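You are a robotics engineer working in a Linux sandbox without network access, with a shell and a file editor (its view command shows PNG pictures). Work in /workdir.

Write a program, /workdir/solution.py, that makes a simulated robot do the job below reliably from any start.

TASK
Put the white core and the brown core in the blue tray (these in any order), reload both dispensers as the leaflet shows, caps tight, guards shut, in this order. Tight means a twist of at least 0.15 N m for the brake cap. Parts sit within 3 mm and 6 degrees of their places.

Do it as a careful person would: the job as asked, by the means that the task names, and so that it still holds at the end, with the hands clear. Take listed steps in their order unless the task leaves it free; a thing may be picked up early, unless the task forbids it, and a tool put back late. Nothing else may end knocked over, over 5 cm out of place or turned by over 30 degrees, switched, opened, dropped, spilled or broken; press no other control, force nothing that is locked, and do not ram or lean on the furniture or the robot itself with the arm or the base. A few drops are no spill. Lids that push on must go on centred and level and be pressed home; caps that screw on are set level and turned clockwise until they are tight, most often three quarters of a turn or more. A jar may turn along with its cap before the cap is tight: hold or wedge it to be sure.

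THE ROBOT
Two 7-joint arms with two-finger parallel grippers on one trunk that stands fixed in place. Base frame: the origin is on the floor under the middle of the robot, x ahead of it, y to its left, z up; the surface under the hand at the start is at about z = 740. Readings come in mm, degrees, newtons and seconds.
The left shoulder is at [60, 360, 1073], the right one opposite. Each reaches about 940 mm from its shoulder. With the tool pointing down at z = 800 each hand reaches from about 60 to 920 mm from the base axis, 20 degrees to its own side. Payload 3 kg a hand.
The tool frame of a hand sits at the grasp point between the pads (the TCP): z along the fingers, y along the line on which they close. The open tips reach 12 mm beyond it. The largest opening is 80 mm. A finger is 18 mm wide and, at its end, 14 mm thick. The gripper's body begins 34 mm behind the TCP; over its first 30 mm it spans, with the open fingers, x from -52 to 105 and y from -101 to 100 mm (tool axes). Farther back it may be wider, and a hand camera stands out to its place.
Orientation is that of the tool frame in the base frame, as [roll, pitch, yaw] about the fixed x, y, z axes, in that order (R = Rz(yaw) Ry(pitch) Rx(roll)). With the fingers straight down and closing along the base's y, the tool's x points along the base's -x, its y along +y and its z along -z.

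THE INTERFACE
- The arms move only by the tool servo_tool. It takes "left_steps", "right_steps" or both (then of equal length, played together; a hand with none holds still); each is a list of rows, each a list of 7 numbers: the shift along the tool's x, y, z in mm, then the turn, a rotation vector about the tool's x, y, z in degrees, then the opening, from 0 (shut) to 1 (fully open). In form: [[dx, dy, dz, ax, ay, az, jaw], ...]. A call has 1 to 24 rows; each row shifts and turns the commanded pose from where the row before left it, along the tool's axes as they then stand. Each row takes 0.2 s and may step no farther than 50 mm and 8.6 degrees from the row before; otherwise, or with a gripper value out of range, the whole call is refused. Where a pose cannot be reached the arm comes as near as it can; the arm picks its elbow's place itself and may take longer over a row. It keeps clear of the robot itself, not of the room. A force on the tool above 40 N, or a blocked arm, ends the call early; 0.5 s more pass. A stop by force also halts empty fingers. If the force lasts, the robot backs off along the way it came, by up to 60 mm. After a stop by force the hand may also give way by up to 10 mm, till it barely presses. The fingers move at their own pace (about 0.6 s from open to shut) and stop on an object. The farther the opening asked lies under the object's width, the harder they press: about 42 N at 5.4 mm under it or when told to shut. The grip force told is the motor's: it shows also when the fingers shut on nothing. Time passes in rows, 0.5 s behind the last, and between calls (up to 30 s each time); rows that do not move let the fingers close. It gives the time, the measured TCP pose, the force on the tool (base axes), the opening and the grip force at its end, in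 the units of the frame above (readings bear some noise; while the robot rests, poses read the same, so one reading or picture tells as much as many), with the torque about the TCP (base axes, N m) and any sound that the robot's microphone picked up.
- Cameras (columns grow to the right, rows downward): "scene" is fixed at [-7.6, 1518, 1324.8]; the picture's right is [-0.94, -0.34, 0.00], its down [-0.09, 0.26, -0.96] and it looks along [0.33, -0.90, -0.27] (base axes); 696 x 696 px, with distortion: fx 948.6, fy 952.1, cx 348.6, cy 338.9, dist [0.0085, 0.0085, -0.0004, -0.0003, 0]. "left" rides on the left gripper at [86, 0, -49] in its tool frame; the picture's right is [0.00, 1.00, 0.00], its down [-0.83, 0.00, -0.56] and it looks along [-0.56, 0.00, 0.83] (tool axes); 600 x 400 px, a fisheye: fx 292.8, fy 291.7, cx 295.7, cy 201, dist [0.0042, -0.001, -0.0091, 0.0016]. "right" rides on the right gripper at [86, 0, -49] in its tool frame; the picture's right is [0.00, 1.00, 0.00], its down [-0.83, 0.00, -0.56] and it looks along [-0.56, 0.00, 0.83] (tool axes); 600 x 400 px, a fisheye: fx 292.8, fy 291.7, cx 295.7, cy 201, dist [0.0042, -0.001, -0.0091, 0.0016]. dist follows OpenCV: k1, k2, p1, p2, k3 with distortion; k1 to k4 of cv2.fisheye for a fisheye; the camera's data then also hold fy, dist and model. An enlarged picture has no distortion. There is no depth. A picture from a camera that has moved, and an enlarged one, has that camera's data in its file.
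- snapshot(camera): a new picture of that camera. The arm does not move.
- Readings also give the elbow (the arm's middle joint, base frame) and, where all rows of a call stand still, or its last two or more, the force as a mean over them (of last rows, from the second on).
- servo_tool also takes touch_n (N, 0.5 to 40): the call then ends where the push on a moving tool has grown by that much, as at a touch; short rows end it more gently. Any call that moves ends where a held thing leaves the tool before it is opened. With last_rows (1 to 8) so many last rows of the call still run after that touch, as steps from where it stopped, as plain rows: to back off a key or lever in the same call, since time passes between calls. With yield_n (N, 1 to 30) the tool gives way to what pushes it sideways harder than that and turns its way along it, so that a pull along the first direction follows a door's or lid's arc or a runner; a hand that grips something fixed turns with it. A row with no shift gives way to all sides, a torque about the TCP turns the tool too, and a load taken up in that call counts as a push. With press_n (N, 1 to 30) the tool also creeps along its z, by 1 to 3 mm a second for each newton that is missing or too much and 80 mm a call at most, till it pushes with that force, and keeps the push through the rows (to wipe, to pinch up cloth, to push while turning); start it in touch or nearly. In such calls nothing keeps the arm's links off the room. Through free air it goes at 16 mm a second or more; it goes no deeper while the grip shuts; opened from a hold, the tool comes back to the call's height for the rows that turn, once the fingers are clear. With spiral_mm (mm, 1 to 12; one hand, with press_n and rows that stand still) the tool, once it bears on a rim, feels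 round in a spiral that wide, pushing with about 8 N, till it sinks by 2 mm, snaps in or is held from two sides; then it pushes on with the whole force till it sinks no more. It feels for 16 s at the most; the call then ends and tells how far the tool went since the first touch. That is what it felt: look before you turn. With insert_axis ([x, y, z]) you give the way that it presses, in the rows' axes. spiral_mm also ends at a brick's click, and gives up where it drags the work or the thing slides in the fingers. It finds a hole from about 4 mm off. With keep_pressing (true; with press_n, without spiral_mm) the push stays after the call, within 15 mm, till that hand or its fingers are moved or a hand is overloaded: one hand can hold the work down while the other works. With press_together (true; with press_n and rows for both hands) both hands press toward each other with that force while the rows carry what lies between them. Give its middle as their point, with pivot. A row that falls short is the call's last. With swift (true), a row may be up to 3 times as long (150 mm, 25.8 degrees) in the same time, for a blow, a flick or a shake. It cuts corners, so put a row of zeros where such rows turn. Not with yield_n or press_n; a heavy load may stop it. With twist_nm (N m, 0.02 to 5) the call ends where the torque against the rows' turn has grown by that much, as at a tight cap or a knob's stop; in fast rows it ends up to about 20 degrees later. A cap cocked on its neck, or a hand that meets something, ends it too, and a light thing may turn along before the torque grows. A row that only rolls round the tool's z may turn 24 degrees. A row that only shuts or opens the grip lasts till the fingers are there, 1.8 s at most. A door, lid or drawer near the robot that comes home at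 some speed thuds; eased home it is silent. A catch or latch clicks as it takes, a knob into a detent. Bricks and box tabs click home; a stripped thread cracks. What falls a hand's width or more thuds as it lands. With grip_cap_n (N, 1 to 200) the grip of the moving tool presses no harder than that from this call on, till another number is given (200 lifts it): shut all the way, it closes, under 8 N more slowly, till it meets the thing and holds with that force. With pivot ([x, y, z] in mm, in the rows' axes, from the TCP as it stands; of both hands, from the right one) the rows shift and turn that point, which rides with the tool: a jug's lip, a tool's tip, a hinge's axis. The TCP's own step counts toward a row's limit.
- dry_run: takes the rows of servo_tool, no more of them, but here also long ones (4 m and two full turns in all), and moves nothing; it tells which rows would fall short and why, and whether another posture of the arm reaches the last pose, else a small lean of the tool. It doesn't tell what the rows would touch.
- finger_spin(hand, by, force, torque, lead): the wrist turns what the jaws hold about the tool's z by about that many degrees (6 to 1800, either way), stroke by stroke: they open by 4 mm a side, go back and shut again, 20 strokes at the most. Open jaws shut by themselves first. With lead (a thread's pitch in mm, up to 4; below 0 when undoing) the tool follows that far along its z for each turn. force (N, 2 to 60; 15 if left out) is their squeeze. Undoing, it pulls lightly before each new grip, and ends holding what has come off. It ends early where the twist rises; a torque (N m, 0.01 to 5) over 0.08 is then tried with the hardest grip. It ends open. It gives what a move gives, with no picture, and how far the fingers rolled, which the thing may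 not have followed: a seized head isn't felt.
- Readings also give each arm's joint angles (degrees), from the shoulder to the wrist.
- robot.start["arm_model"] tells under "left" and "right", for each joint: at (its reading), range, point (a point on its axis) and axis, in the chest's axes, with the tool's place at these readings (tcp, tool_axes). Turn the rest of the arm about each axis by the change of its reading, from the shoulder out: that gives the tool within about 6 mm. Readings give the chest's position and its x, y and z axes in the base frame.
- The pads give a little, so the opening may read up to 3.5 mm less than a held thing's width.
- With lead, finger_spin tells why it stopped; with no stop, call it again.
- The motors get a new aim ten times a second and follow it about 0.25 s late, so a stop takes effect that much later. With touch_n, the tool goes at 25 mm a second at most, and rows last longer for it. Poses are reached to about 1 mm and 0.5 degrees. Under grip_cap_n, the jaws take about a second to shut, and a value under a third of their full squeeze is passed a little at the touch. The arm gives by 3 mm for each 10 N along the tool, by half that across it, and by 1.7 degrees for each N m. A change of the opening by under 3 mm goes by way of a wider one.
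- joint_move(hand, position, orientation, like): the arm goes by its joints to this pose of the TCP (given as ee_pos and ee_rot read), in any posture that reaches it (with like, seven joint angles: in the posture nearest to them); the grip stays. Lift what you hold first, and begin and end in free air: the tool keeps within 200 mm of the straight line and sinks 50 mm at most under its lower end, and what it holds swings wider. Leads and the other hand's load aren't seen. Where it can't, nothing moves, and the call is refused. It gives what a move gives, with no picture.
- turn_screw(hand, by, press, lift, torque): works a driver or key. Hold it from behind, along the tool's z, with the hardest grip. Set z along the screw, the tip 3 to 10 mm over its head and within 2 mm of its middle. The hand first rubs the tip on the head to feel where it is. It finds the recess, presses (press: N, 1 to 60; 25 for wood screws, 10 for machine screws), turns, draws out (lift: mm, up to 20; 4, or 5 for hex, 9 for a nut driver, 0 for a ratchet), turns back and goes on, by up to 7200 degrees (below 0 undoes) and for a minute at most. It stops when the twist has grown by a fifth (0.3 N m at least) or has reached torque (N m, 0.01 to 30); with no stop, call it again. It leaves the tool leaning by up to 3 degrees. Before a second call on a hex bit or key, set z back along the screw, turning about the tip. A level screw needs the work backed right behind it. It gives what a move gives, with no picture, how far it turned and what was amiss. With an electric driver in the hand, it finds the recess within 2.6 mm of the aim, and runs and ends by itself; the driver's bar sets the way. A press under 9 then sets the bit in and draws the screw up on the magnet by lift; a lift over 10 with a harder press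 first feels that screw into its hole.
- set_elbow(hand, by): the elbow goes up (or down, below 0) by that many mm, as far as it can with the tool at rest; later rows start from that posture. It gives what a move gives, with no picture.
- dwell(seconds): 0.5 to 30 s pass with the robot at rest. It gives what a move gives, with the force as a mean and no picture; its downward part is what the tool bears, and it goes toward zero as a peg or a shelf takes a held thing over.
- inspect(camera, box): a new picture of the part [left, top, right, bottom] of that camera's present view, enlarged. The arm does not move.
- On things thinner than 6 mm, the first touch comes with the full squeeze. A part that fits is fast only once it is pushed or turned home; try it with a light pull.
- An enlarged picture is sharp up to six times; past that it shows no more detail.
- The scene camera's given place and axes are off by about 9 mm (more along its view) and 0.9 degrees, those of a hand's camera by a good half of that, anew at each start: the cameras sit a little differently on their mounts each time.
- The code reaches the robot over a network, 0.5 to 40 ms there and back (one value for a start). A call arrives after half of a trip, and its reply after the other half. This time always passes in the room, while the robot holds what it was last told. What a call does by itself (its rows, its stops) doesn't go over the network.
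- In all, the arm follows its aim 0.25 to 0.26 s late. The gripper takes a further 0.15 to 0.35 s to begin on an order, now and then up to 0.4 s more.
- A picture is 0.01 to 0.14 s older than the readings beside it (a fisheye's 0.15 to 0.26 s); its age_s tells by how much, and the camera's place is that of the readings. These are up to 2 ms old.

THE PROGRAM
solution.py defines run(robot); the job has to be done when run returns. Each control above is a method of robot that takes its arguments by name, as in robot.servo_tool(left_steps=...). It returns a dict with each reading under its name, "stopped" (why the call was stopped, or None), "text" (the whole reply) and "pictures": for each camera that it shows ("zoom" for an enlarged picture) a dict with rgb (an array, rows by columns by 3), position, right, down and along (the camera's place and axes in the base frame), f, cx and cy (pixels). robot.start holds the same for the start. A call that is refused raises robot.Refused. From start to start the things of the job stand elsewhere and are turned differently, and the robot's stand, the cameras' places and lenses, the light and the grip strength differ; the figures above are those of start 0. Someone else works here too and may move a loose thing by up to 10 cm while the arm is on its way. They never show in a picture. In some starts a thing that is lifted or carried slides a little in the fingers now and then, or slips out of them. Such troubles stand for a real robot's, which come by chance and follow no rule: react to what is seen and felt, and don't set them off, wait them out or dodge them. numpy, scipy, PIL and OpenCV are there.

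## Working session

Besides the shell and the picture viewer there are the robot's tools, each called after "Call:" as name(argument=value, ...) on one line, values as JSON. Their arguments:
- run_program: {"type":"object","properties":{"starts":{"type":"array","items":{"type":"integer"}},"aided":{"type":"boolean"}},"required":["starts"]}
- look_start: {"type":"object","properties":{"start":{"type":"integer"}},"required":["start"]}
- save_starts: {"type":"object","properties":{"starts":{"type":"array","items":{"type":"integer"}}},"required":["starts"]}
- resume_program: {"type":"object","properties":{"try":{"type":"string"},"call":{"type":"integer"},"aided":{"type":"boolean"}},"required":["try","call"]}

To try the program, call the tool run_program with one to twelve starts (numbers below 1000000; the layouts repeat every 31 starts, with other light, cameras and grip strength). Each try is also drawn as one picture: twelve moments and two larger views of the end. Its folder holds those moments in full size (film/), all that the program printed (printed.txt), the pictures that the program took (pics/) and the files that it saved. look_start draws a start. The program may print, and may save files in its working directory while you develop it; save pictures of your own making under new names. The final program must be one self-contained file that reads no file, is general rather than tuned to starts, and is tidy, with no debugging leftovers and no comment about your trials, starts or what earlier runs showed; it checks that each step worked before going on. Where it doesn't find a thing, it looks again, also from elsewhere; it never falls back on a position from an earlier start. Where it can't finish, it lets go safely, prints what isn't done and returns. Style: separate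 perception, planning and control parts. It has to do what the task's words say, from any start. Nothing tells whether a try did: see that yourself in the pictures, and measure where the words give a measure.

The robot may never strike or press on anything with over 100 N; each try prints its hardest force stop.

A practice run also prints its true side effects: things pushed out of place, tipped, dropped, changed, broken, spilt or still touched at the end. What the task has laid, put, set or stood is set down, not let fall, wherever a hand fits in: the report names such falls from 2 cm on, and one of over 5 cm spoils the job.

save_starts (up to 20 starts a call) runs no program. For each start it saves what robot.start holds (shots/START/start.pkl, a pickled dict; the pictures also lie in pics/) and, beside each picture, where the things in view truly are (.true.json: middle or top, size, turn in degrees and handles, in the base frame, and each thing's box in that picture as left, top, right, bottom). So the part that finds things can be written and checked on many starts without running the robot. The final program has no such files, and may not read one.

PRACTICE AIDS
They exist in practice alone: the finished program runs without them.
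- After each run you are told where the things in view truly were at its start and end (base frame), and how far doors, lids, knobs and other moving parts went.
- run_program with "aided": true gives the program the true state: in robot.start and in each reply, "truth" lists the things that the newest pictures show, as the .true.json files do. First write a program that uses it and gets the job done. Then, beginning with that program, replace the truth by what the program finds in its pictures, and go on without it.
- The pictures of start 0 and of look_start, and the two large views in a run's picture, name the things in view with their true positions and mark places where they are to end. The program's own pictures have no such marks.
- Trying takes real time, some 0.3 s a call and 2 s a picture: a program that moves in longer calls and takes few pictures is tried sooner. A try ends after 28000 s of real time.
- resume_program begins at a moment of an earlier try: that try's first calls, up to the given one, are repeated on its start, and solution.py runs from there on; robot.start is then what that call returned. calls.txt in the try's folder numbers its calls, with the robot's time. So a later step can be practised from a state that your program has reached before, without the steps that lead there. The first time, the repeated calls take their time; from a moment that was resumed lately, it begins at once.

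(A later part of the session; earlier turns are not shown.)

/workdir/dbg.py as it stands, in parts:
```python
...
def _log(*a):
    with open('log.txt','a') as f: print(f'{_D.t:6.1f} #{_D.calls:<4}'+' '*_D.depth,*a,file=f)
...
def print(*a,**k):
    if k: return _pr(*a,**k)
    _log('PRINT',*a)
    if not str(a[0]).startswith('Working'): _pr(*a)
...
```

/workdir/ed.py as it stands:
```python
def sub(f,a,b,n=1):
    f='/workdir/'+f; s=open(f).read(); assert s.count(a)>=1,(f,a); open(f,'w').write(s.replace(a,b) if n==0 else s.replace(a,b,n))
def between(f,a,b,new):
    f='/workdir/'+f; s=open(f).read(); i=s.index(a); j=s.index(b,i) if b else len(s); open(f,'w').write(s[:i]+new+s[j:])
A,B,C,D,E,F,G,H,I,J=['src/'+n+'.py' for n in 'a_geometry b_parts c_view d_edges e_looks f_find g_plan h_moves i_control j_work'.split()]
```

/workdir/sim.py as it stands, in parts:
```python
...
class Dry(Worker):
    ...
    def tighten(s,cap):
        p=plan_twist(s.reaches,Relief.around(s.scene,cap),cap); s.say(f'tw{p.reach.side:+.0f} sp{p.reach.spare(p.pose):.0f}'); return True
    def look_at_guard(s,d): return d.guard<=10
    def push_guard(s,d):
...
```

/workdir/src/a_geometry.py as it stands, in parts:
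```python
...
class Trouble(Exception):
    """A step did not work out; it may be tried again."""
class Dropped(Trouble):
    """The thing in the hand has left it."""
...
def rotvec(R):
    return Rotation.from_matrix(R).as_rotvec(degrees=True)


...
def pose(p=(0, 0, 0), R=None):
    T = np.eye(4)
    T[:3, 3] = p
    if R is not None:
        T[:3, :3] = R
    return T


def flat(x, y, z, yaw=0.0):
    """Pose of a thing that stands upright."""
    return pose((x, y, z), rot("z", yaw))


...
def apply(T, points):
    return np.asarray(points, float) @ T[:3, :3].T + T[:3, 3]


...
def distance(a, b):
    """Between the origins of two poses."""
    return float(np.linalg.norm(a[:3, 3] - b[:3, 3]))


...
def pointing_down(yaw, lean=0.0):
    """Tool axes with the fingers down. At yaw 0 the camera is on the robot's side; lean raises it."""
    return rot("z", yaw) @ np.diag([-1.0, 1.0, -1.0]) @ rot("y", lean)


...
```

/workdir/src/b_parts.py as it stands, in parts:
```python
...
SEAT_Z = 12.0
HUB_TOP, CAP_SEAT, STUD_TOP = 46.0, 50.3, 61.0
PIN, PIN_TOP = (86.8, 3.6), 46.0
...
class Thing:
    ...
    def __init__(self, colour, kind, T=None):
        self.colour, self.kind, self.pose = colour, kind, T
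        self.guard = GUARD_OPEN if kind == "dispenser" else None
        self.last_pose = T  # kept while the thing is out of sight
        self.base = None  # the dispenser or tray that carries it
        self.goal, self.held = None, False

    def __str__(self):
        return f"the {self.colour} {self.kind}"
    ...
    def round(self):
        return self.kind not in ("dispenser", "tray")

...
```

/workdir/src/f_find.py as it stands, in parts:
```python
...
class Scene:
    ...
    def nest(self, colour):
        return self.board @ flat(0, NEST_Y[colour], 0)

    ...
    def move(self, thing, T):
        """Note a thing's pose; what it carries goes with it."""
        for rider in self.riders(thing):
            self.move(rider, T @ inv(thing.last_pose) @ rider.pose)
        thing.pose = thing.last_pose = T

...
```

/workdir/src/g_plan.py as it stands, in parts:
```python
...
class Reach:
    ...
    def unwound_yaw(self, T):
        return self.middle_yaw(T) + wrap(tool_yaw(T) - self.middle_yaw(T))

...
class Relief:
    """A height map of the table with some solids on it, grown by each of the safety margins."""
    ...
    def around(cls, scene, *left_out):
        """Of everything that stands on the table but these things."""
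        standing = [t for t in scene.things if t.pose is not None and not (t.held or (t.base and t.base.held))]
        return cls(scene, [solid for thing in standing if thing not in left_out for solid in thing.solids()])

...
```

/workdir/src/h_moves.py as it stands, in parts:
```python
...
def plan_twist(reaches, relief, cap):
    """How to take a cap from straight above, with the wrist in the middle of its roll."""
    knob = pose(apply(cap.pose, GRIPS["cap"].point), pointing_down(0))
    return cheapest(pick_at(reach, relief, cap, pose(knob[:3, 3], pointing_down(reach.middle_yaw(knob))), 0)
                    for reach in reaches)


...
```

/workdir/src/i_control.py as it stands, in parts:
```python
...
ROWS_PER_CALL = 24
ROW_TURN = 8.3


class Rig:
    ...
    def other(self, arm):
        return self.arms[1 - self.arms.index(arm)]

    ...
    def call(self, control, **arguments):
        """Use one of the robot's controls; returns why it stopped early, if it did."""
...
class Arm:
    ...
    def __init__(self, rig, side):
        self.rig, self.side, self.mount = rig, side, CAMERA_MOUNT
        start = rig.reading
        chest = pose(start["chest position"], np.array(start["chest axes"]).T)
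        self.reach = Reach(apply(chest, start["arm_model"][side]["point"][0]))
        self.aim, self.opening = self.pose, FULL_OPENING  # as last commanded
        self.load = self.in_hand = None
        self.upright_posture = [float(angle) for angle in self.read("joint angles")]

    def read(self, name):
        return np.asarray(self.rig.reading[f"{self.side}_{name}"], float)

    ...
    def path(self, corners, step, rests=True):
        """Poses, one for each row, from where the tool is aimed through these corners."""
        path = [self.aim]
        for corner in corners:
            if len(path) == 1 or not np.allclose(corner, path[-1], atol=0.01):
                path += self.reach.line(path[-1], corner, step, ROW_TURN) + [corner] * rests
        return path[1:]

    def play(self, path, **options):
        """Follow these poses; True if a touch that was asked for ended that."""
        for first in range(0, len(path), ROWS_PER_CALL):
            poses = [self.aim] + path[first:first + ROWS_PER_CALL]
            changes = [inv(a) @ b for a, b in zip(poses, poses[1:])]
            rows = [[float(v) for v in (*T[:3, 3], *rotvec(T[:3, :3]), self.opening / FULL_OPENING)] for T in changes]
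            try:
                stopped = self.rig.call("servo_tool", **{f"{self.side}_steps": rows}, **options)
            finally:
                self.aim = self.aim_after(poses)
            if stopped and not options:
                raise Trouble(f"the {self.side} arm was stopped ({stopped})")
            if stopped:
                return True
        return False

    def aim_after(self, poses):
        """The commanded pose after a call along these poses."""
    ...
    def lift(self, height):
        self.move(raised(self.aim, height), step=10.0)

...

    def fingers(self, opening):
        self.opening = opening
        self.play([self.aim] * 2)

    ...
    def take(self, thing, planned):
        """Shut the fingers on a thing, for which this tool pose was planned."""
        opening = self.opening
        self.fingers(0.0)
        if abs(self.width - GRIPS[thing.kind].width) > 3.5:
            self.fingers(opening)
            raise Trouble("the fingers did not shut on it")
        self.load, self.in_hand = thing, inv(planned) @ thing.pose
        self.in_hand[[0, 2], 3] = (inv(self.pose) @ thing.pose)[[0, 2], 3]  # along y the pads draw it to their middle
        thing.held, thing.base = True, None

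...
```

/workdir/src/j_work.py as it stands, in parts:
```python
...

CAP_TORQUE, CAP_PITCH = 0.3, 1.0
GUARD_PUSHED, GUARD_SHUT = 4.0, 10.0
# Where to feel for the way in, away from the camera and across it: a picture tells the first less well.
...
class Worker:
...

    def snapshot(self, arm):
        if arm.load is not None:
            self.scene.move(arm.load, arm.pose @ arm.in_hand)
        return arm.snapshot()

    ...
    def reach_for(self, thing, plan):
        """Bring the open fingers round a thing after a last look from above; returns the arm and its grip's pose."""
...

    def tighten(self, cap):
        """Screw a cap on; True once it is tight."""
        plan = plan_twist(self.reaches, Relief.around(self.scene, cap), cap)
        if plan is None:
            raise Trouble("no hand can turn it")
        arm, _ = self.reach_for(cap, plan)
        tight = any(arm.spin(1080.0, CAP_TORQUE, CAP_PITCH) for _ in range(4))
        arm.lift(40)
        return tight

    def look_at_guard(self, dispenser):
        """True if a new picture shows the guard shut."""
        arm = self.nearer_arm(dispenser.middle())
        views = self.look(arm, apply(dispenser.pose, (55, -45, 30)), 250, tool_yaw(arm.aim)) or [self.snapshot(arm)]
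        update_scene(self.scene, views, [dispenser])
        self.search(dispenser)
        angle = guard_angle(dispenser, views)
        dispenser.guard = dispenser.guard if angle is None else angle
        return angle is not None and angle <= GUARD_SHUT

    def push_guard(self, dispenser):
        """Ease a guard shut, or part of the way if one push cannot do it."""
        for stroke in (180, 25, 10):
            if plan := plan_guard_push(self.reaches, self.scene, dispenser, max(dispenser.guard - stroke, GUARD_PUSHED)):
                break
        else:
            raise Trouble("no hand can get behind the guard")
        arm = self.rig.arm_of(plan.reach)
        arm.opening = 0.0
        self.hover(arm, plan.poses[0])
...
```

Call:
resume_program(try="034_start6", call=354, aided=true)

```text
start 6: the program ran to its end; ended at 727 s after 43 calls; force stops 0; side effects: none; picture: runs/035_start6/film.png
truly, at the start (base frame, mm): white core middle [536.0, 433.0, 770.0], turned 95.0 degrees; scrap tray top [811.0, -334.0, 744.0], turned -105.0 degrees; brown core middle [556.0, -314.0, 770.0], turned 119.0 degrees; orange hand dispenser middle [579.0, 422.0, 770.0], turned -105.0 degrees; pressure roller middle [638.0, -50.0, 770.0], turned 149.0 degrees; yellow refill roll middle [520.0, -57.0, 757.0], turned 85.0 degrees; teal hand dispenser middle [578.0, -353.0, 770.0], turned -151.0 degrees; pressure roller middle [705.0, 85.0, 770.0], turned 168.0 degrees; red refill roll middle [504.0, 105.0, 757.0], turned 130.0 degrees; brake cap middle [818.0, 427.0, 751.0], turned 106.0 degrees; brake cap middle [491.0, 288.0, 751.0], turned -178.0 degrees; orange hand dispenser guard middle [608.0, 329.0, 770.0], turned to 70.0 degrees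 (shut 14.0, open 70.0); blue tray middle [811.0, -334.0, 755.0], turned -105.0 degrees; teal hand dispenser guard middle [532.0, -438.0, 770.0], turned to 70.0 degrees (shut 14.0, open 70.0); leaflet middle [891.0, 23.0, 873.0], turned -91.0 degrees
truly, at the end (base frame, mm): white core middle [823.0, -287.0, 762.0], turned -16.0 degrees; scrap tray top [811.0, -334.0, 744.0], turned -105.0 degrees; brown core middle [798.0, -380.0, 762.0], turned 32.0 degrees; orange hand dispenser middle [687.0, 155.0, 782.0], turned -90.0 degrees; pressure roller middle [733.0, -31.0, 781.0], turned -108.0 degrees; yellow refill roll middle [642.0, 155.0, 781.0], turned -125.0 degrees; teal hand dispenser middle [690.0, -35.0, 782.0], turned -90.0 degrees; pressure roller middle [729.0, 159.0, 781.0], turned 103.0 degrees; red refill roll middle [645.0, -34.0, 781.0], turned -38.0 degrees; brake cap middle [818.0, 427.0, 751.0], turned 106.0 degrees; brake cap middle [645.0, -35.0, 813.0], turned 88.0 degrees; teal hand dispenser guard middle [742.0, -117.0, 782.0], turned to 70.9 degrees (shut 14.0, open 70.0); orange hand dispenser guard middle [738.0, 73.0, 782.0], turned to 70.3 degrees (shut 14.0, open 70.0); leaflet middle [891.0, 23.0, 873.0], turned -91.0 degrees; blue tray middle [811.0, -334.0, 755.0], turned -105.0 degrees; end stop middle [635.0, -660.0, 773.0], turned -90.0 degrees
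truly, parts that move: orange hand dispenser guard turns from 14 (shut) to 70 (open) degrees: 70 at the start, 70 to 70.4 on the way, 70.3 at the end; teal hand dispenser guard turns from 14 (shut) to 70 (open) degrees: 70 at the start, 69.9 to 70.9 on the way, 70.9 at the end
34.3 816.8] [-180.    -0.1    5.6] F [-0.3 -0.4  0.6] T [ 0.01  0.01 -0.01] w 40.7 j7 -125.6 
back 684.7 [645.1 -33.5 817. ] [ 179.9   -0.1 -162. ] F [0.5 0.3 4.5] T [-0.05  0.    0.04] w 40.3 j7 47.6 
shut 686.0 [645.5 -34.3 817.1] [ 180.     0.1 -162.4] F [-1.4 -0.1  5.5] T [ 0.04 -0.02  0.05] w 29.3 j7 47.4 
turn 689.0 [644.  -34.3 816.6] [-180.     0.     5.6] F [-1.8 -1.3  4.3] T [ 0.05  0.07 -0.02] w 29.3 j7 -124.7 
open 690.7 [643.9 -34.3 816.6] [-180.     0.     5.6] F [0.3 0.9 0.4] T [ 0.   -0.01  0.02] w 40.3 j7 -124.7 
back 692.9 [645.2 -33.1 817. ] [ 179.9    0.1 -162.1] F [-1.   1.   4.1] T [-0.07 -0.04 -0.01] w 40.3 j7 48.7 
shut 694.3 [645.1 -34.3 817.3] [ 180.     0.1 -162.3] F [ 0.1 -0.4  4.9] T [0.02 0.03 0.03] w 29.1 j7 48.5 
turn 697.2 [644.5 -34.5 816.4] [-180.    -0.1    5.7] F [-2.4 -1.3  5.9] T [0.01 0.02 0.  ] w 29.1 j7 -123.9 
open 699.1 [644.5 -34.5 816.4] [180.   -0.1   5.8] F [ 0.2 -0.1 -0.5] T [-0.04  0.01 -0.04] w 40.0 j7 -123.8 
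back 701.2 [645.5 -33.5 817.1] [ 179.9    0.3 -162.2] F [0.1 1.  4.8] T [ 0.   -0.02  0.03] w 39.7 j7 49.3 
shut 702.4 [645.  -34.5 817.1] [ 180.     0.  -162.3] F [ 0.6 -1.5  4.7] T [-0.05 -0.05  0.01] w 29.4 j7 49.0 
turn 705.3 [644.1 -34.3 816.6] [-180.     0.     5.6] F [-0.9  0.4  4.3] T [ 0.05  0.08 -0.04] w 29.4 j7 -123.6 
open 706.6 [644.4 -34.5 816.5] [180.   -0.1   5.3] F [ 0.1 -1.8  3.1] T [0.05 0.02 0.01] w 40.3 j7 -123.9 
back 708.8 [645.2 -33.9 817.1] [-179.8    0.2 -162.3] F [-0.5 -1.3  4.5] T [0.09 0.03 0.02] w 40.2 j7 49.5 
shut 710.1 [645.4 -34.4 817.1] [-180.     0.1 -162.4] F [ 0.4 -1.4  4.6] T [-0.01  0.    0.02] w 29.5 j7 49.5 
turn 713.0 [644.5 -34.4 816.6] [180.    0.    5.6] F [-0.9  0.2  5.5] T [0.   0.1  0.02] w 29.5 j7 -123.4 
open 714.5 [644.5 -34.4 816.6] [180.    0.    5.7] F [0.  0.  0.1] T [ 0.01 -0.03  0.  ] w 40.5 j7 -123.3 
back 716.7 [645.7 -33.6 817.1] [-179.8    0.1 -162.1] F [ 1.3 -0.7  4.3] T [ 0.08  0.03 -0.01] w 40.3 j7 49.9 
shut 718.0 [644.7 -34.3 817.3] [-179.7    0.2 -162.4] F [-0.4 -1.2  5. ] T [0.02 0.01 0.01] w 29.1 j7 49.8 
turn 721.0 [644.4 -34.7 816.7] [179.9  -0.1   5.6] F [-1.3 -1.8  3.6] T [0.07 0.05 0.02] w 28.8 j7 -123.1 
open 722.6 [644.4 -34.7 816.7] [179.9  -0.1   5.6] F [-0.6 -0.9  0.1] T [ 0.01  0.04 -0.02] w 39.9 j7 -123.0 
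back 725.0 [645.3 -33.8 816.9] [-180.     0.2 -162.1] F [0.5 0.4 4.8] T [-0.01  0.02  0.01] w 39.9 j7 50.3 
up 726.5 [644.6 -33.1 864.1] [ 179.9    0.1 -162.6] F [ 0.2 -0.8 -0.5] T [ 0.02 -0.01  0.03] w 39.9 j7 50.0
```

```bash
cd /workdir && head -5 runs/035_start6/printed.txt | cut -c1-160 && cat > solution.py <<'E'
import numpy as np
np.set_printoptions(precision=2, suppress=True, linewidth=200)
def run(robot):
    def go(tag, rows, show=True, **k):
        r = robot.servo_tool(left_steps=[[float(v) for v in x] for x in rows], **k)
        if show: print(tag, round(r['time']), np.array(r['left_ee_pos']), np.array(r['left_ee_rot']), 'F', np.array(r['left_contact_force']), 'T', np.array(r['left_wrist_torque']), (r['stopped'] or '')[:50])
        return r
    def roll(a, n, jaw): return [[0,0,0,0,0,a/n,jaw]]*n
    go('back', roll(-96, 4, .5), False)
    for k in range(11):
        go('shut', roll(0, 2, 0), False)
        r = go('turn', roll(192, 12, 0), twist_nm=0.12, press_n=5)
        if r['stopped']:
            print(r['text'][:300])
            for j in range(10):
                r = go('slow', roll(3, 2, 0), press_n=5)
                if abs(r['left_wrist_torque'][2]) > 0.4: break
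            go('open', roll(0, 2, .5))
            break
        r = go('open', roll(0, 2, .5), False)
        go('back', [[0,0,r['left_ee_pos'][2]-820,0,0,0,.5]] + roll(-192, 8, .5), False)
    go('up', [[0,0,-10,0,0,0,.5]]*5, False)
    robot.snapshot(camera='left')
E
```

```text
back 644.2 [644.6 -33.7 818.6] [ 179.9    0.  -162.3] F [ 0.   0.3 -0.4] T [ 0.02  0.02 -0.03] w 39.5 j7 39.9 
shut 645.6 [644.5 -33.8 818.9] [ 179.9    0.1 -162.6] F [-1.8 -2.3  0.3] T [ 0.   -0.03  0.  ] w 28.7 j7 39.7 
turn 648.5 [644.9 -34.8 818.3] [179.9  -0.3   5.1] F [-1.  -2.3  5.3] T [-0.16  0.12 -0.04] w 28.7 j7 -131.2 
open 650.2 [644.9 -34.8 818.3] [179.8  -0.3   5. ] F [-0.3  0.3  1.2] T [-0.03  0.   -0.02] w 39.8 j7 -131.3 
back 652.6 [645.  -33.4 817.3] [ 180.     0.1 -162.2] F [-1.5  0.4  3.9] T [ 0.01 -0.05  0.  ] w 39.7 j7 41.9 
```

Call:
resume_program(try="034_start6", call=354, aided=true)

```text
start 6: the program ran to its end; ended at 695 s after 27 calls; force stops 0; side effects: none; picture: runs/036_start6/film.png
truly, at the start (base frame, mm): white core middle [536.0, 433.0, 770.0], turned 95.0 degrees; scrap tray top [811.0, -334.0, 744.0], turned -105.0 degrees; brown core middle [556.0, -314.0, 770.0], turned 119.0 degrees; orange hand dispenser middle [579.0, 422.0, 770.0], turned -105.0 degrees; pressure roller middle [638.0, -50.0, 770.0], turned 149.0 degrees; yellow refill roll middle [520.0, -57.0, 757.0], turned 85.0 degrees; teal hand dispenser middle [578.0, -353.0, 770.0], turned -151.0 degrees; pressure roller middle [705.0, 85.0, 770.0], turned 168.0 degrees; red refill roll middle [504.0, 105.0, 757.0], turned 130.0 degrees; brake cap middle [818.0, 427.0, 751.0], turned 106.0 degrees; brake cap middle [491.0, 288.0, 751.0], turned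 -178.0 degrees; orange hand dispenser guard middle [608.0, 329.0, 770.0], turned to 70.0 degrees (shut 14.0, open 70.0); blue tray middle [811.0, -334.0, 755.0], turned -105.0 degrees; teal hand dispenser guard middle [532.0, -438.0, 770.0], turned to 70.0 degrees (shut 14.0, open 70.0); leaflet middle [891.0, 23.0, 873.0], turned -91.0 degrees
truly, at the end (base frame, mm): white core middle [823.0, -287.0, 762.0], turned -16.0 degrees; scrap tray top [811.0, -334.0, 744.0], turned -105.0 degrees; brown core middle [798.0, -380.0, 762.0], turned 32.0 degrees; orange hand dispenser middle [687.0, 155.0, 782.0], turned -90.0 degrees; pressure roller middle [732.0, -32.0, 781.0], turned -109.0 degrees; yellow refill roll middle [642.0, 155.0, 781.0], turned -125.0 degrees; teal hand dispenser middle [690.0, -35.0, 782.0], turned -91.0 degrees; pressure roller middle [729.0, 159.0, 781.0], turned 103.0 degrees; red refill roll middle [645.0, -34.0, 781.0], turned -39.0 degrees; brake cap middle [818.0, 427.0, 751.0], turned 106.0 degrees; brake cap middle [645.0, -35.0, 810.0], turned 170.0 degrees; teal hand dispenser guard middle [740.0, -118.0, 782.0], turned to 70.0 degrees (shut 14.0, open 70.0); orange hand dispenser guard middle [738.0, 73.0, 782.0], turned to 70.3 degrees (shut 14.0, open 70.0); leaflet middle [891.0, 23.0, 873.0], turned -91.0 degrees; blue tray middle [811.0, -334.0, 755.0], turned -105.0 degrees; end stop middle [635.0, -660.0, 773.0], turned -90.0 degrees
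truly, parts that move: orange hand dispenser guard turns from 14 (shut) to 70 (open) degrees: 70 at the start, 70 to 70.3 on the way, 70.3 at the end; teal hand dispenser guard turns from 14 (shut) to 70 (open) degrees: 70 at the start, 69.9 to 70.1 on the way, 70 at the end
turn 648 [645.  -34.8 818.3] [179.8  -0.2   5.3] F [-0.3 -2.8  4.4] T [-0.06  0.07 -0.05] 
turn 657 [645.  -34.5 816.7] [179.8  -0.2   5.1] F [-0.4 -3.4  5.7] T [-0.11 -0.1  -0.01] 
turn 665 [644.8 -34.4 816.8] [179.8  -0.3   5.1] F [-2.9 -1.1  6.2] T [-0.08 -0.12 -0.04] 
turn 674 [645.  -34.5 816. ] [-180.    -0.2    5.5] F [-3.3 -2.   3.9] T [-0.05 -0.12 -0.01] 
turn 682 [645.1 -34.3 816.1] [179.8  -0.1   5.6] F [-0.1 -3.7  2.2] T [-0.06 -0.15 -0.04] 
turn 691 [644.1 -34.4 817.3] [179.9  -0.1   5.7] F [-0.2 -2.1  0.8] T [ 0.03  0.11 -0.05] stopped in row 12 (left hand): the torque grew by 
time: 690.7
left_ee_pos: [644.1, -34.4, 817.3]
left_ee_rot: [179.9, -0.1, 5.7]
left_contact_force: [-0.2, -2.1, 0.8]
left_wrist_torque: [0.03, 0.11, -0.05]
left_width: 28.5
left_grasp_force: 27.7
left_joint angles: [10.8, 50.6, 28.7, 87.2, -29.2, 49.6, -124.4]
left_elbow: [341.0, 267.2, 1216.1]
righ
slow 692 [644.1 -34.3 817.3] [180.   -0.1   3.9] F [-2.7  1.3  6.7] T [0.03 0.03 0.42] 
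open 694 [644.1 -34.3 817.3] [179.9  -0.1   3.9] F [ 0.1 -1.3 -0.4] T [-0.01 -0.02 -0.01]
```

```bash
cd /workdir && export OMP_NUM_THREADS=1 OPENBLAS_NUM_THREADS=1 && python - <<'E'
from ed import *
sub(I,'''            if stopped and not options:
''','''            if stopped and not {"touch_n", "twist_nm"} & set(options):
''')
between(I,"    def fingers(self","    def snapshot",'''    def fingers(self, opening, squeeze=FULL_SQUEEZE):
        change = {} if squeeze == self.squeeze else {"grip_cap_n": squeeze}
        self.opening, self.squeeze = opening, squeeze
        self.play([self.aim] * 2, **change)

    def pinch(self, kind, squeeze=FULL_SQUEEZE):
        """Shut the fingers on a part of this kind."""
        opening = self.opening
        self.fingers(0.0, squeeze)
        if abs(self.width - GRIPS[kind].width) > 3.5:
            self.fingers(opening)
            raise Trouble("the fingers did not shut on it")

    def twist(self, T):
        """Turn what the fingers hold while bearing down on it, so that its base stays put; True if it resists."""
        return self.play(self.path([T], 5.0), press_n=BEARING_DOWN, twist_nm=0.12)

    def wrench(self, torque):
        """Turn on clockwise in small steps, with the full grip; True once the wrist feels this torque."""
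        self.fingers(0.0)
        for _ in range(14):
            self.play([self.aim @ pose(R=rot("z", 0.8))] * 2, press_n=BEARING_DOWN)
            if self.read("wrist_torque")[2] >= torque:
                return True
        return False

''')
sub(I,'''        opening = self.opening
        self.fingers(0.0)
        if abs(self.width - GRIPS[thing.kind].width) > 3.5:
            self.fingers(opening)
            raise Trouble("the fingers did not shut on it")
        self.load,''','''        self.pinch(thing.kind)
        self.load,''')
sub(I,"thing.held, thing.base = True, None","thing.held, thing.base, thing.turned = True, None, 0.0")
sub(I,"self.aim, self.opening = self.pose, FULL_OPENING  # as last commanded","self.aim, self.opening, self.squeeze = self.pose, FULL_OPENING, FULL_SQUEEZE  # as last commanded")
sub(I,"ROW_TURN = 8.3\n","ROW_TURN = 8.3\nFULL_SQUEEZE, LIGHT_SQUEEZE, BEARING_DOWN = 200.0, 10.0, 5.0  # N\n")
sub(B,"        self.goal, self.held = None, False\n","        self.goal, self.held = None, False\n        self.turned = 0.0  # how far a cap has been screwed on\n")
sub(H,'''    knob = pose(apply(cap.pose, GRIPS["cap"].point), pointing_down(0))''','''    knob = pose(apply(cap.pose, GRIPS["cap"].point + 2.5 * UP), pointing_down(0))''')
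sub(J,"CAP_TORQUE, CAP_PITCH = 0.3, 1.0\n","CAP_TORQUE = 0.3  # N m; twice what counts as tight\nCAP_STROKE, CAP_THREAD = 190.0, 1150.0  # degrees in one stroke and from loose to tight\n")
between(J,"    def tighten(self","    def look_at_guard",'''    def tighten(self, cap):
        """Screw a cap on; True once it is tight.

        The strokes are made with a light grip, which slips before it can wrench the dispenser out of its nest.
        """
        plan = plan_twist(self.reaches, Relief.around(self.scene, cap), cap)
        if plan is None:
            raise Trouble("no hand can turn it")
        arm, T = self.reach_for(cap, plan)
        first, last = (T @ pose(R=rot("z", angle)) for angle in (-CAP_STROKE / 2, CAP_STROKE / 2))
        for _ in range(10):
            arm.move(pose(T[:3, 3], arm.aim[:3, :3]), first)
            arm.pinch("cap", LIGHT_SQUEEZE)
            try:
                resists = arm.twist(last)
                cap.turned += arm.reach.unwound_yaw(first) - arm.reach.unwound_yaw(arm.pose)
                tight = (resists or cap.turned > CAP_THREAD + CAP_STROKE) and arm.wrench(CAP_TORQUE)
            finally:
                arm.fingers(plan.opening)
                arm.aim = arm.pose
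            if tight:
                break
        arm.lift(40)
        if tight and cap.turned < CAP_THREAD / 2:
            self.unscrew(cap)
            raise Trouble("the cap jams before it is down")
        return tight

''')
E
echo
```

```text
(no output)
```

```bash
cd /workdir && export OMP_NUM_THREADS=1 OPENBLAS_NUM_THREADS=1 && python - <<'E'
from ed import *
between(J,"    def tighten(self","    def look_at_guard",'''    def tighten(self, cap):
        """Screw a cap on; True once it is tight."""
        plan = plan_twist(self.reaches, Relief.around(self.scene, cap), cap)
        if plan is None:
            raise Trouble("no hand can turn it")
        arm, T = self.reach_for(cap, plan)
        tight = any(self.stroke(arm, cap, T) for _ in range(10))
        arm.lift(40)
        if tight:
            self.scene.move(cap, cap.base.pose @ flat(0, 0, CAP_DOWN))
        return tight

    def stroke(self, arm, cap, T):
        """One stroke of the wrist about the tool pose T; True if the cap is tight after it.

        The grip is light, so that it slips before it can wrench the dispenser out of its nest.
        """
        first, last = (T @ pose(R=rot("z", angle)) for angle in (-CAP_STROKE / 2, CAP_STROKE / 2))
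        arm.move(pose(T[:3, 3], arm.aim[:3, :3]), first)
        arm.pinch("cap", LIGHT_SQUEEZE)
        try:
            resists = arm.twist(last)
            if resists and cap.turned < CAP_THREAD / 2:
                arm.twist(first)  # too early: it may be cocked, and turning it back lets it drop level
            cap.turned += arm.reach.unwound_yaw(first) - arm.reach.unwound_yaw(arm.pose)
            return cap.turned > (CAP_THREAD / 2 if resists else CAP_THREAD + CAP_STROKE) and arm.wrench(CAP_TORQUE)
        finally:
            arm.fingers(GRIPS["cap"].opening)
            arm.aim = arm.pose

''')
sub(B,"HUB_TOP, CAP_SEAT, STUD_TOP = 46.0, 50.3, 61.0","HUB_TOP, CAP_DOWN, CAP_SEAT, STUD_TOP = 46.0, 47.0, 50.3, 61.0")
E
grep -n "resists and" src/j_work.py; ./build.sh; cat build.sh
```

```text
330:            if resists and cap.turned < CAP_THREAD / 2:
#!/bin/sh
cd /workdir; if [ "$1" = clean ]; then cat src/*.py > solution.py; else cat src/*.py dbg.py > solution.py; fi; python -m py_compile solution.py && python -m pyflakes solution.py 2>/dev/null; true
```

```bash
cd /workdir && for f in $(grep -l "left the tool\|slipped" runs/*/log.txt); do echo "== $f"; grep -n -B4 "left the tool" $f | grep -v "snap\|guard" | sed 's/^[0-9]*[-:] *//; s/  */ /g; s/F \[[^]]*\]//; s/J \[[^]]*\]//' | cut -c1-170; done; grep -h "in hand" runs/03[0-4]*/log.txt | awk '{s=$0; sub(/.*moved \[/,"",s); sub(/\].*/,"",s); n=split(s,a," "); if (a[1]^2+a[2]^2+a[3]^2>16) print}' | sed 's/  */ /g' | cut -c1-190 | head -20
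```

```text
== runs/025_start0/log.txt
204.5 #100 . L servo 10 {'touch_n': 4.0} [518.6 262.7 778.5] [179.7 0. 121.2]  w 24.4 
205.9 #101 . L servo 2 [518.6 262.6 778.5] [179.7 -0.1 121.2]  w 13.1 
207.6 #102 . L servo 6 [517.4 262.5 823.6] [179.7 0. 121.2]  w 13.1 
207.6 #102 > set_down left its nest
211.1 #103 . L servo 20 [600.2 126. 850.8] [-180. 0.2 41.5]  w 0.0 stopped in row 14 (left hand): the held thing left the tool; the commanded pose is now the measured one
== runs/028_start0/log.txt
337.3 #162 . L servo 9 {'touch_n': 4.0} [ 458.1 -239.2 780.2] [179.6 -0.2 107.8]  w 27.3 
339.0 #163 . L servo 2 [ 458.1 -239.3 780.3] [179.7 -0.2 107.8]  w 16.3 
340.7 #164 . L servo 6 [ 458.5 -239.7 825.5] [179.6 -0.2 107.8]  w 16.3 
340.7 #164 > set_down left its place on the pin
345.6 #165 . L servo 18 [728.6 57.9 840.6] [179.7 -0.2 119.6]  w 0.1 stopped in row 18 (left hand): the held thing left the tool; the commanded pose is now the measured o
-
1141.3 #567 . R servo 14 {'touch_n': 4.0} [ 510.3 -135.4 755.2] [-179.9 -0.3 -177.4]  w 40.2 
1142.6 #568 . R servo 2 [ 510.3 -135.4 755.3] [-179.9 -0.2 -177.4]  w 29.5 
1144.4 #569 . R servo 6 [ 510.6 -135.3 799.9] [-179.9 -0.3 -177.4]  w 0.2 
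1144.4 #569 > set_down right its place on the stud
1145.3 #570 . R servo 9 [ 510.7 -135.6 800.6] [-179.9 -0.2 -177.4]  w 0.2 stopped in row 1 (right hand): the held thing left the tool; the commanded pose is now the measu
== runs/030_start25/log.txt
324.5 #176 > set_down left a free place
327.3 #177 . L servo 9 [710.6 -72.7 852.6] [179.9 0.5 179.9]  w 0.0 
328.4 #179 in hand share 0.00 n 0 moved [-0. 0. 0.] the black roller: [705. -72.6 822.2] yaw -0.1 tilt 9.5 | err [111. -11.7 92. ] true tilt 90
329.4 #180 . L servo 11 [710.6 -72.5 852.5] [179.9 0.5 179.9]  w 0.0 stopped in row 1 (left hand): the held thing left the tool; the commanded pose is now the measured on
== runs/031_start1/log.txt
1227.6 #651 . L servo 14 {'touch_n': 4.0} [566. 180.3 756.3] [-179.6 -0.1 179.8]  w 39.6 
1229.0 #652 . L servo 2 [566. 180.3 756.2] [-179.6 -0.1 179.8]  w 28.5 
1230.7 #653 . L servo 6 [566.1 180.2 802.3] [-179.7 -0.1 179.8]  w 28.5 
1230.7 #653 > set_down left its place on the stud
1233.0 #654 . L servo 11 [632. 190. 875.7] [-179.7 0. 179.7]  w 0.0 stopped in row 8 (left hand): the held thing left the tool; the commanded pose is now the measured one
== runs/031_start17/log.txt
443.9 #248 in hand share 0.96 n 65 moved [ 0.1 -0.7 0.3] the black roller: [836.9 143.1 869.5] yaw -66.0 tilt 5.2 | err [ 0.6 -1.4 -0.6] true tilt 5
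446.5 #249 . L servo 7 [829. 160.8 857.8] [179.8 9.9 114. ]  w 0.0 
447.5 #250 . L servo 5 {'touch_n': 4.0} [830.2 160.2 853.8] [179.8 9.9 114. ]  w 0.0 stopped in row 3 (left hand): the held thing left the tool; the commanded pose is now
== runs/034_start14/log.txt
679.2 #336 . L servo 14 {'touch_n': 4.0} [868.5 345. 759.2] [-180. 19.9 180. ]  w 40.0  
680.5 #337 . L servo 2 [868.6 345. 759.4] [-180. 19.9 180. ]  w 29.1  
682.2 #338 . L servo 6 [870.4 344. 803.3] [-180. 19.9 180. ]  w 29.1  
682.2 #338 > set_down left its place on the stud
685.3 #339 . L servo 17 [789.2 256.4 879.7] [-179.8 20.4 180. ]  w 0.0  stopped in row 9 (left hand): the held thing left the tool; the commanded pose is now the measured
 245.8 #132 in hand share 0.82 n 46 moved [ 3.9 -0.2 -4.2] the black roller: [625. 114.4 809. ] yaw 0.3 tilt 0.2 | err [ 4. -0.5 -4. ] true tilt 0
 357.4 #199 in hand share 0.80 n 49 moved [ 3.6 -6.4 -5.6] the black roller: [791.7 -7.8 864. ] yaw -60.0 tilt 4.7 | err [ 3.6 -7. -6.1] true tilt 5
 244.7 #129 in hand share 0.93 n 57 moved [ 3.2 -1.9 -2.5] the black roller: [574.1 202.5 813.5] yaw 0.2 tilt 0.1 | err [ 3.2 -1.5 -2.5] true tilt 1
 282.9 #151 in hand share 0.73 n 210 moved [-21.4 0.3 -14.7] the teal dispenser: [687.8 -32.4 807.5] yaw -8.4 tilt 24.5 guard 70 | err [-3.1 -0.1 -4. ] true tilt 25 yaw err -0.4
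 241.3 #130 in hand share 0.89 n 50 moved [ 4.6 0.1 -3.7] the black roller: [669. 51. 809.4] yaw -0.2 tilt 4.5 | err [ 4.5 0. -3.6] true tilt 5
 296.2 #158 in hand share 1.00 n 68 moved [ 0. -0.7 -4.8] the black roller: [596.1 74.9 809.1] yaw -101.9 tilt 4.7 | err [ 0.4 -0.7 0.1] true tilt 5
 140.3 #68 in hand share 0.78 n 83 moved [14.1 -4.9 -7.4] the white core: [ 831.2 -341.2 837.3] yaw 154.5 tilt 24.7 | err [12.3 -3.7 -6.4] true tilt 25
 139.5 #67 in hand share 0.83 n 115 moved [ 4.3 -2.5 -0.3] the white core: [ 803.1 -454.1 845.9] yaw -30.1 tilt 26.4 | err [ 2. -2.1 1. ] true tilt 30
 330.1 #182 in hand share 0.92 n 58 moved [ 2.2 -4.5 -4. ] the black roller: [790.8 -3.2 867. ] yaw -71.7 tilt 5.0 | err [ 2.5 -4.6 -5. ] true tilt 5
1112.9 #593 in hand share 0.67 n 54 moved [ 3.5 -0.1 -3.9] the orange dispenser: [665.6 205.2 818.8] yaw 3.9 tilt 6.6 guard 59 | err [-0.5 10. -4.3] true tilt 0 yaw err 12.9
1121.4 #598 in hand share 0.66 n 41 moved [-0.4 0.1 -4. ] the orange dispenser: [665.4 205.7 814.3] yaw 1.8 tilt 11.1 guard 59 | err [-3.1 10.1 -6.6] true tilt 2 yaw err 13.8
1129.4 #603 in hand share 0.54 n 56 moved [1.5 0.2 9.6] the orange dispenser: [672.2 207.6 826.5] yaw -0.7 tilt 2.3 guard 59 | err [ 1.3 8.9 -3.2] true tilt 2 yaw err 11.3
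 260.6 #141 in hand share 0.90 n 43 moved [ 4.2 -0.4 -4.5] the black roller: [623.6 112.9 807.6] yaw -0.0 tilt 0.3 | err [ 4.7 -0.1 -4.4] true tilt 0
 497.2 #326 in hand share 0.98 n 43 moved [0. 0.6 4.4] the black roller: [788.6 10. 877. ] yaw -72.1 tilt 0.1 | err [ 1.6 -2.1 -2. ] true tilt 1
 502.1 #269 in hand share 0.21 n 54 moved [ 1.3 -0.8 -15.4] the yellow roll: [808.5 55.9 858.7] yaw -0.1 tilt 0.2 | err [ 0.5 -1. -15.8] true tilt 0
 425.3 #244 in hand share 0.97 n 66 moved [-1.4 3.2 6.4] the black roller: [786.5 10. 878.3] yaw -59.9 tilt 0.3 | err [ 0.4 -1. -0.7] true tilt 1
 498.5 #291 in hand share 0.86 n 194 moved [-3.9 -1.3 -0.3] the red roll: [720.9 71.4 863.9] yaw 0.4 tilt 4.5 | err [ 0.5 0.1 -0.7] true tilt 4
 306.7 #160 in hand share 0.94 n 48 moved [ 5.5 0.4 -4.2] the black roller: [522.3 -21.7 808.3] yaw 0.0 tilt 0.1 | err [ 4.3 0.3 -3.7] true tilt 0
 349.7 #183 in hand share 0.87 n 45 moved [ 3.2 -0.1 -3.3] the black roller: [472.3 -45.9 809.8] yaw 0.1 tilt 0.1 | err [ 3.3 0.1 -2.2] true tilt 0
 332.0 #181 in hand share 0.82 n 45 moved [ 3.1 -0. -3.9] the black roller: [ 664.3 -126.1 820.9] yaw 0.3 tilt 0.2 | err [ 3.4 -0. -3.1] true tilt 0
```

```bash
cd /workdir && grep -h "in hand" runs/034*/log.txt | grep roller | sed 's/  */ /g; s/.*in hand//; s/the black roller: \[[^]]*\] yaw [-0-9.]*//' | cut -c1-120; grep -c "t4.*TOUCH\|touch_n" runs/034_start2/log.txt; for r in runs/034*; do awk '/> lower/{n=0;on=1} on&&/touch_n.: 4/{n++} /= lower/{printf "%d ",n;on=0}' $r/log.txt; echo $r; done
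```

```text
 share 0.86 n 55 moved [-1.2 -1.6 -3.4]  tilt 0.2 | err [-2.5 -1. -3.1] true tilt 2
 share 1.00 n 69 moved [ -0.3 0.2 -10.2]  tilt 0.3 | err [-0. -0.2 -0.8] true tilt 0
 share 0.94 n 47 moved [ 0.1 -0.1 -0.3]  tilt 0.1 | err [ 0.8 -0.5 0.2] true tilt 0
 share 1.00 n 63 moved [-0.3 0.1 0. ]  tilt 0.2 | err [-0.1 0.3 0.4] true tilt 0
 share 0.89 n 49 moved [-0.1 0.4 -0.6]  tilt 0.1 | err [-0.4 0.5 -0.2] true tilt 1
 share 0.85 n 46 moved [ 0.4 -0.6 -0.4]  tilt 0.4 | err [ 0.5 -0.8 -1.2] true tilt 1
 share 0.80 n 52 moved [ 1.8 -1.2 -1.5]  tilt 0.1 | err [ 1.9 -0.7 -1.5] true tilt 0
 share 1.00 n 53 moved [-0.1 -0.7 0. ]  tilt 0.5 | err [ 0.1 -0.7 -0.3] true tilt 1
 share 0.86 n 57 moved [ 0.1 -0. -0.1]  tilt 0.2 | err [ 0.2 -1. -0.4] true tilt 0
 share 0.97 n 63 moved [0.7 0.1 0.3]  tilt 0.2 | err [ 0.9 -0.6 0. ] true tilt 1
 share 1.00 n 48 moved [0.6 0.2 0.3]  tilt 0.4 | err [ 0.5 0.4 -0.2] true tilt 0
 share 0.93 n 81 moved [ 0.8 0.5 -0. ]  tilt 0.5 | err [ 0.1 1.6 -0.8] true tilt 1
 share 1.00 n 59 moved [ 0.4 -0.4 0.1]  tilt 0.5 | err [ 0.5 -0.8 -0.5] true tilt 0
 share 1.00 n 54 moved [0.8 0. 0.1]  tilt 0.2 | err [0.6 0.5 0.2] true tilt 0
 share 0.94 n 48 moved [ 1. -0.4 -0.5]  tilt 0.5 | err [ 0.7 -1. -0.4] true tilt 1
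 share 0.97 n 61 moved [ 0. -0.2 0.7]  tilt 0.3 | err [ 0.7 -0.4 0.2] true tilt 1
 share 0.92 n 49 moved [-1.2 0. 0.3]  tilt 0.1 | err [-0.7 -0.2 0.6] true tilt 0
 share 0.95 n 78 moved [-0. 0. -2.1]  tilt 0.4 | err [-0. 1.2 -0.5] true tilt 1
 share 0.90 n 44 moved [ 5.7 0.1 -6. ]  tilt 0.5 | err [ 5.4 0.5 -6.9] true tilt 0
 share 0.94 n 76 moved [ 0.2 -0.4 -11.8]  tilt 0.1 | err [ 0.9 0.1 -1.2] true tilt 1
 share 1.00 n 48 moved [-1.6 -0.1 -1.4]  tilt 0.1 | err [-1.8 -0.6 -0.9] true tilt 179
 share 0.94 n 51 moved [-0.4 0.3 -0.5]  tilt 0.7 | err [-0.5 0.2 0.2] true tilt 179
 share 0.99 n 80 moved [-0. 1.1 -0.5]  tilt 0.2 | err [ 0.2 1.8 -0.3] true tilt 1
 share 1.00 n 51 moved [-0.6 0.7 -0.4]  tilt 0.2 | err [-0.8 0.5 -0.7] true tilt 0
 share 0.92 n 49 moved [ 0.2 -0.2 -0.1]  tilt 0.4 | err [ 0.4 -0. 0.5] true tilt 0
 share 0.92 n 47 moved [ 4.1 0.3 -3.3]  tilt 4.5 | err [ 3.1 0.6 -3.8] true tilt 0
 share 0.88 n 42 moved [ 2.5 -0.5 -2.8]  tilt 0.1 | err [ 3.6 -0.5 -2.9] true tilt 0
 share 1.00 n 51 moved [-0. 0.1 -0.1]  tilt 0.4 | err [-0.4 1. 0.6] true tilt 0
 share 0.98 n 51 moved [-0.1 0.5 -0.3]  tilt 0.2 | err [0.1 0.5 0.3] true tilt 1
 share 0.98 n 56 moved [0.1 0. 0. ]  tilt 0.2 | err [-0.1 -0.3 0.5] true tilt 0
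 share 0.98 n 50 moved [-0.2 -0.2 0. ]  tilt 0.5 | err [-0.7 0.1 -0.2] true tilt 0
 share 1.00 n 54 moved [-0.2 0.2 -0.3]  tilt 0.3 | err [0.4 0.4 0.2] true tilt 1
 share 0.98 n 52 moved [ 0.2 -0.1 -0.1]  tilt 0.3 | err [-0.2 -0.1 -0.1] true tilt 0
51
1 1 1 1 1 1 1 1 1 1 1 runs/034_start0
1 1 1 2 7 1 1 1 1 1 1 4 runs/034_start14
1 1 1 1 1 1 1 2 1 1 1 3 1 runs/034_start17
1 1 1 1 1 1 1 2 1 1 1 2 1 runs/034_start2
1 1 1 1 1 1 1 1 1 1 1 3 runs/034_start20
1 1 1 1 1 1 1 1 1 1 1 1 runs/034_start3
1 1 1 1 1 1 2 1 1 1 1 runs/034_start30
1 1 1 1 1 1 4 1 1 1 3 runs/034_start4
1 1 1 1 1 1 1 1 1 1 1 1 runs/034_start5
1 1 1 1 1 1 3 1 1 1 1 1 1 runs/034_start6
```

```bash
cd /workdir && cat > drops.py <<'E'


# practice only: let go of the load at random moments
_play=Arm.play
class _R: rng=None; left=4
def _dropping(self,path,**o):
    if _R.rng is None: _R.rng=np.random.default_rng(int(abs(self.rig.robot.start['left_ee_pos'][0]*1000+self.rig.robot.start['right_ee_pos'][1]*10)))
    moving=len(path)>4 and distance(path[0],path[-1])>30
    if self.load is not None and not o and moving and self.opening==0 and _R.left and self.rig.other(self).load is None and _R.rng.random()<len(path)*0.0075:
        _R.left-=1
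        k=int(_R.rng.integers(2,min(len(path)-1,21))); poses=[self.aim]+path[:k+3]; w=(self.width+5)/80
        rows=[[float(v) for v in (*T[:3,3],*rotvec(T[:3,:3]),0 if i<k else w)] for i,T in enumerate([inv(a)@b for a,b in zip(poses,poses[1:])])]
        _log('DROP',self.load,poses[k][:3,3])
        try: self.rig.call('servo_tool',**{self.side+'_steps':rows})
        finally: self.aim=self.aim_after(poses)
        self.opening=w*80; self.play([self.aim]*3)
        raise Dropped(f'emulated drop of {self.load}')
    return _play(self,path,**o)
Arm.play=_dropping
E
cat src/*.py dbg.py drops.py > solution.py; python -m py_compile solution.py
```

```text
(no output)
```

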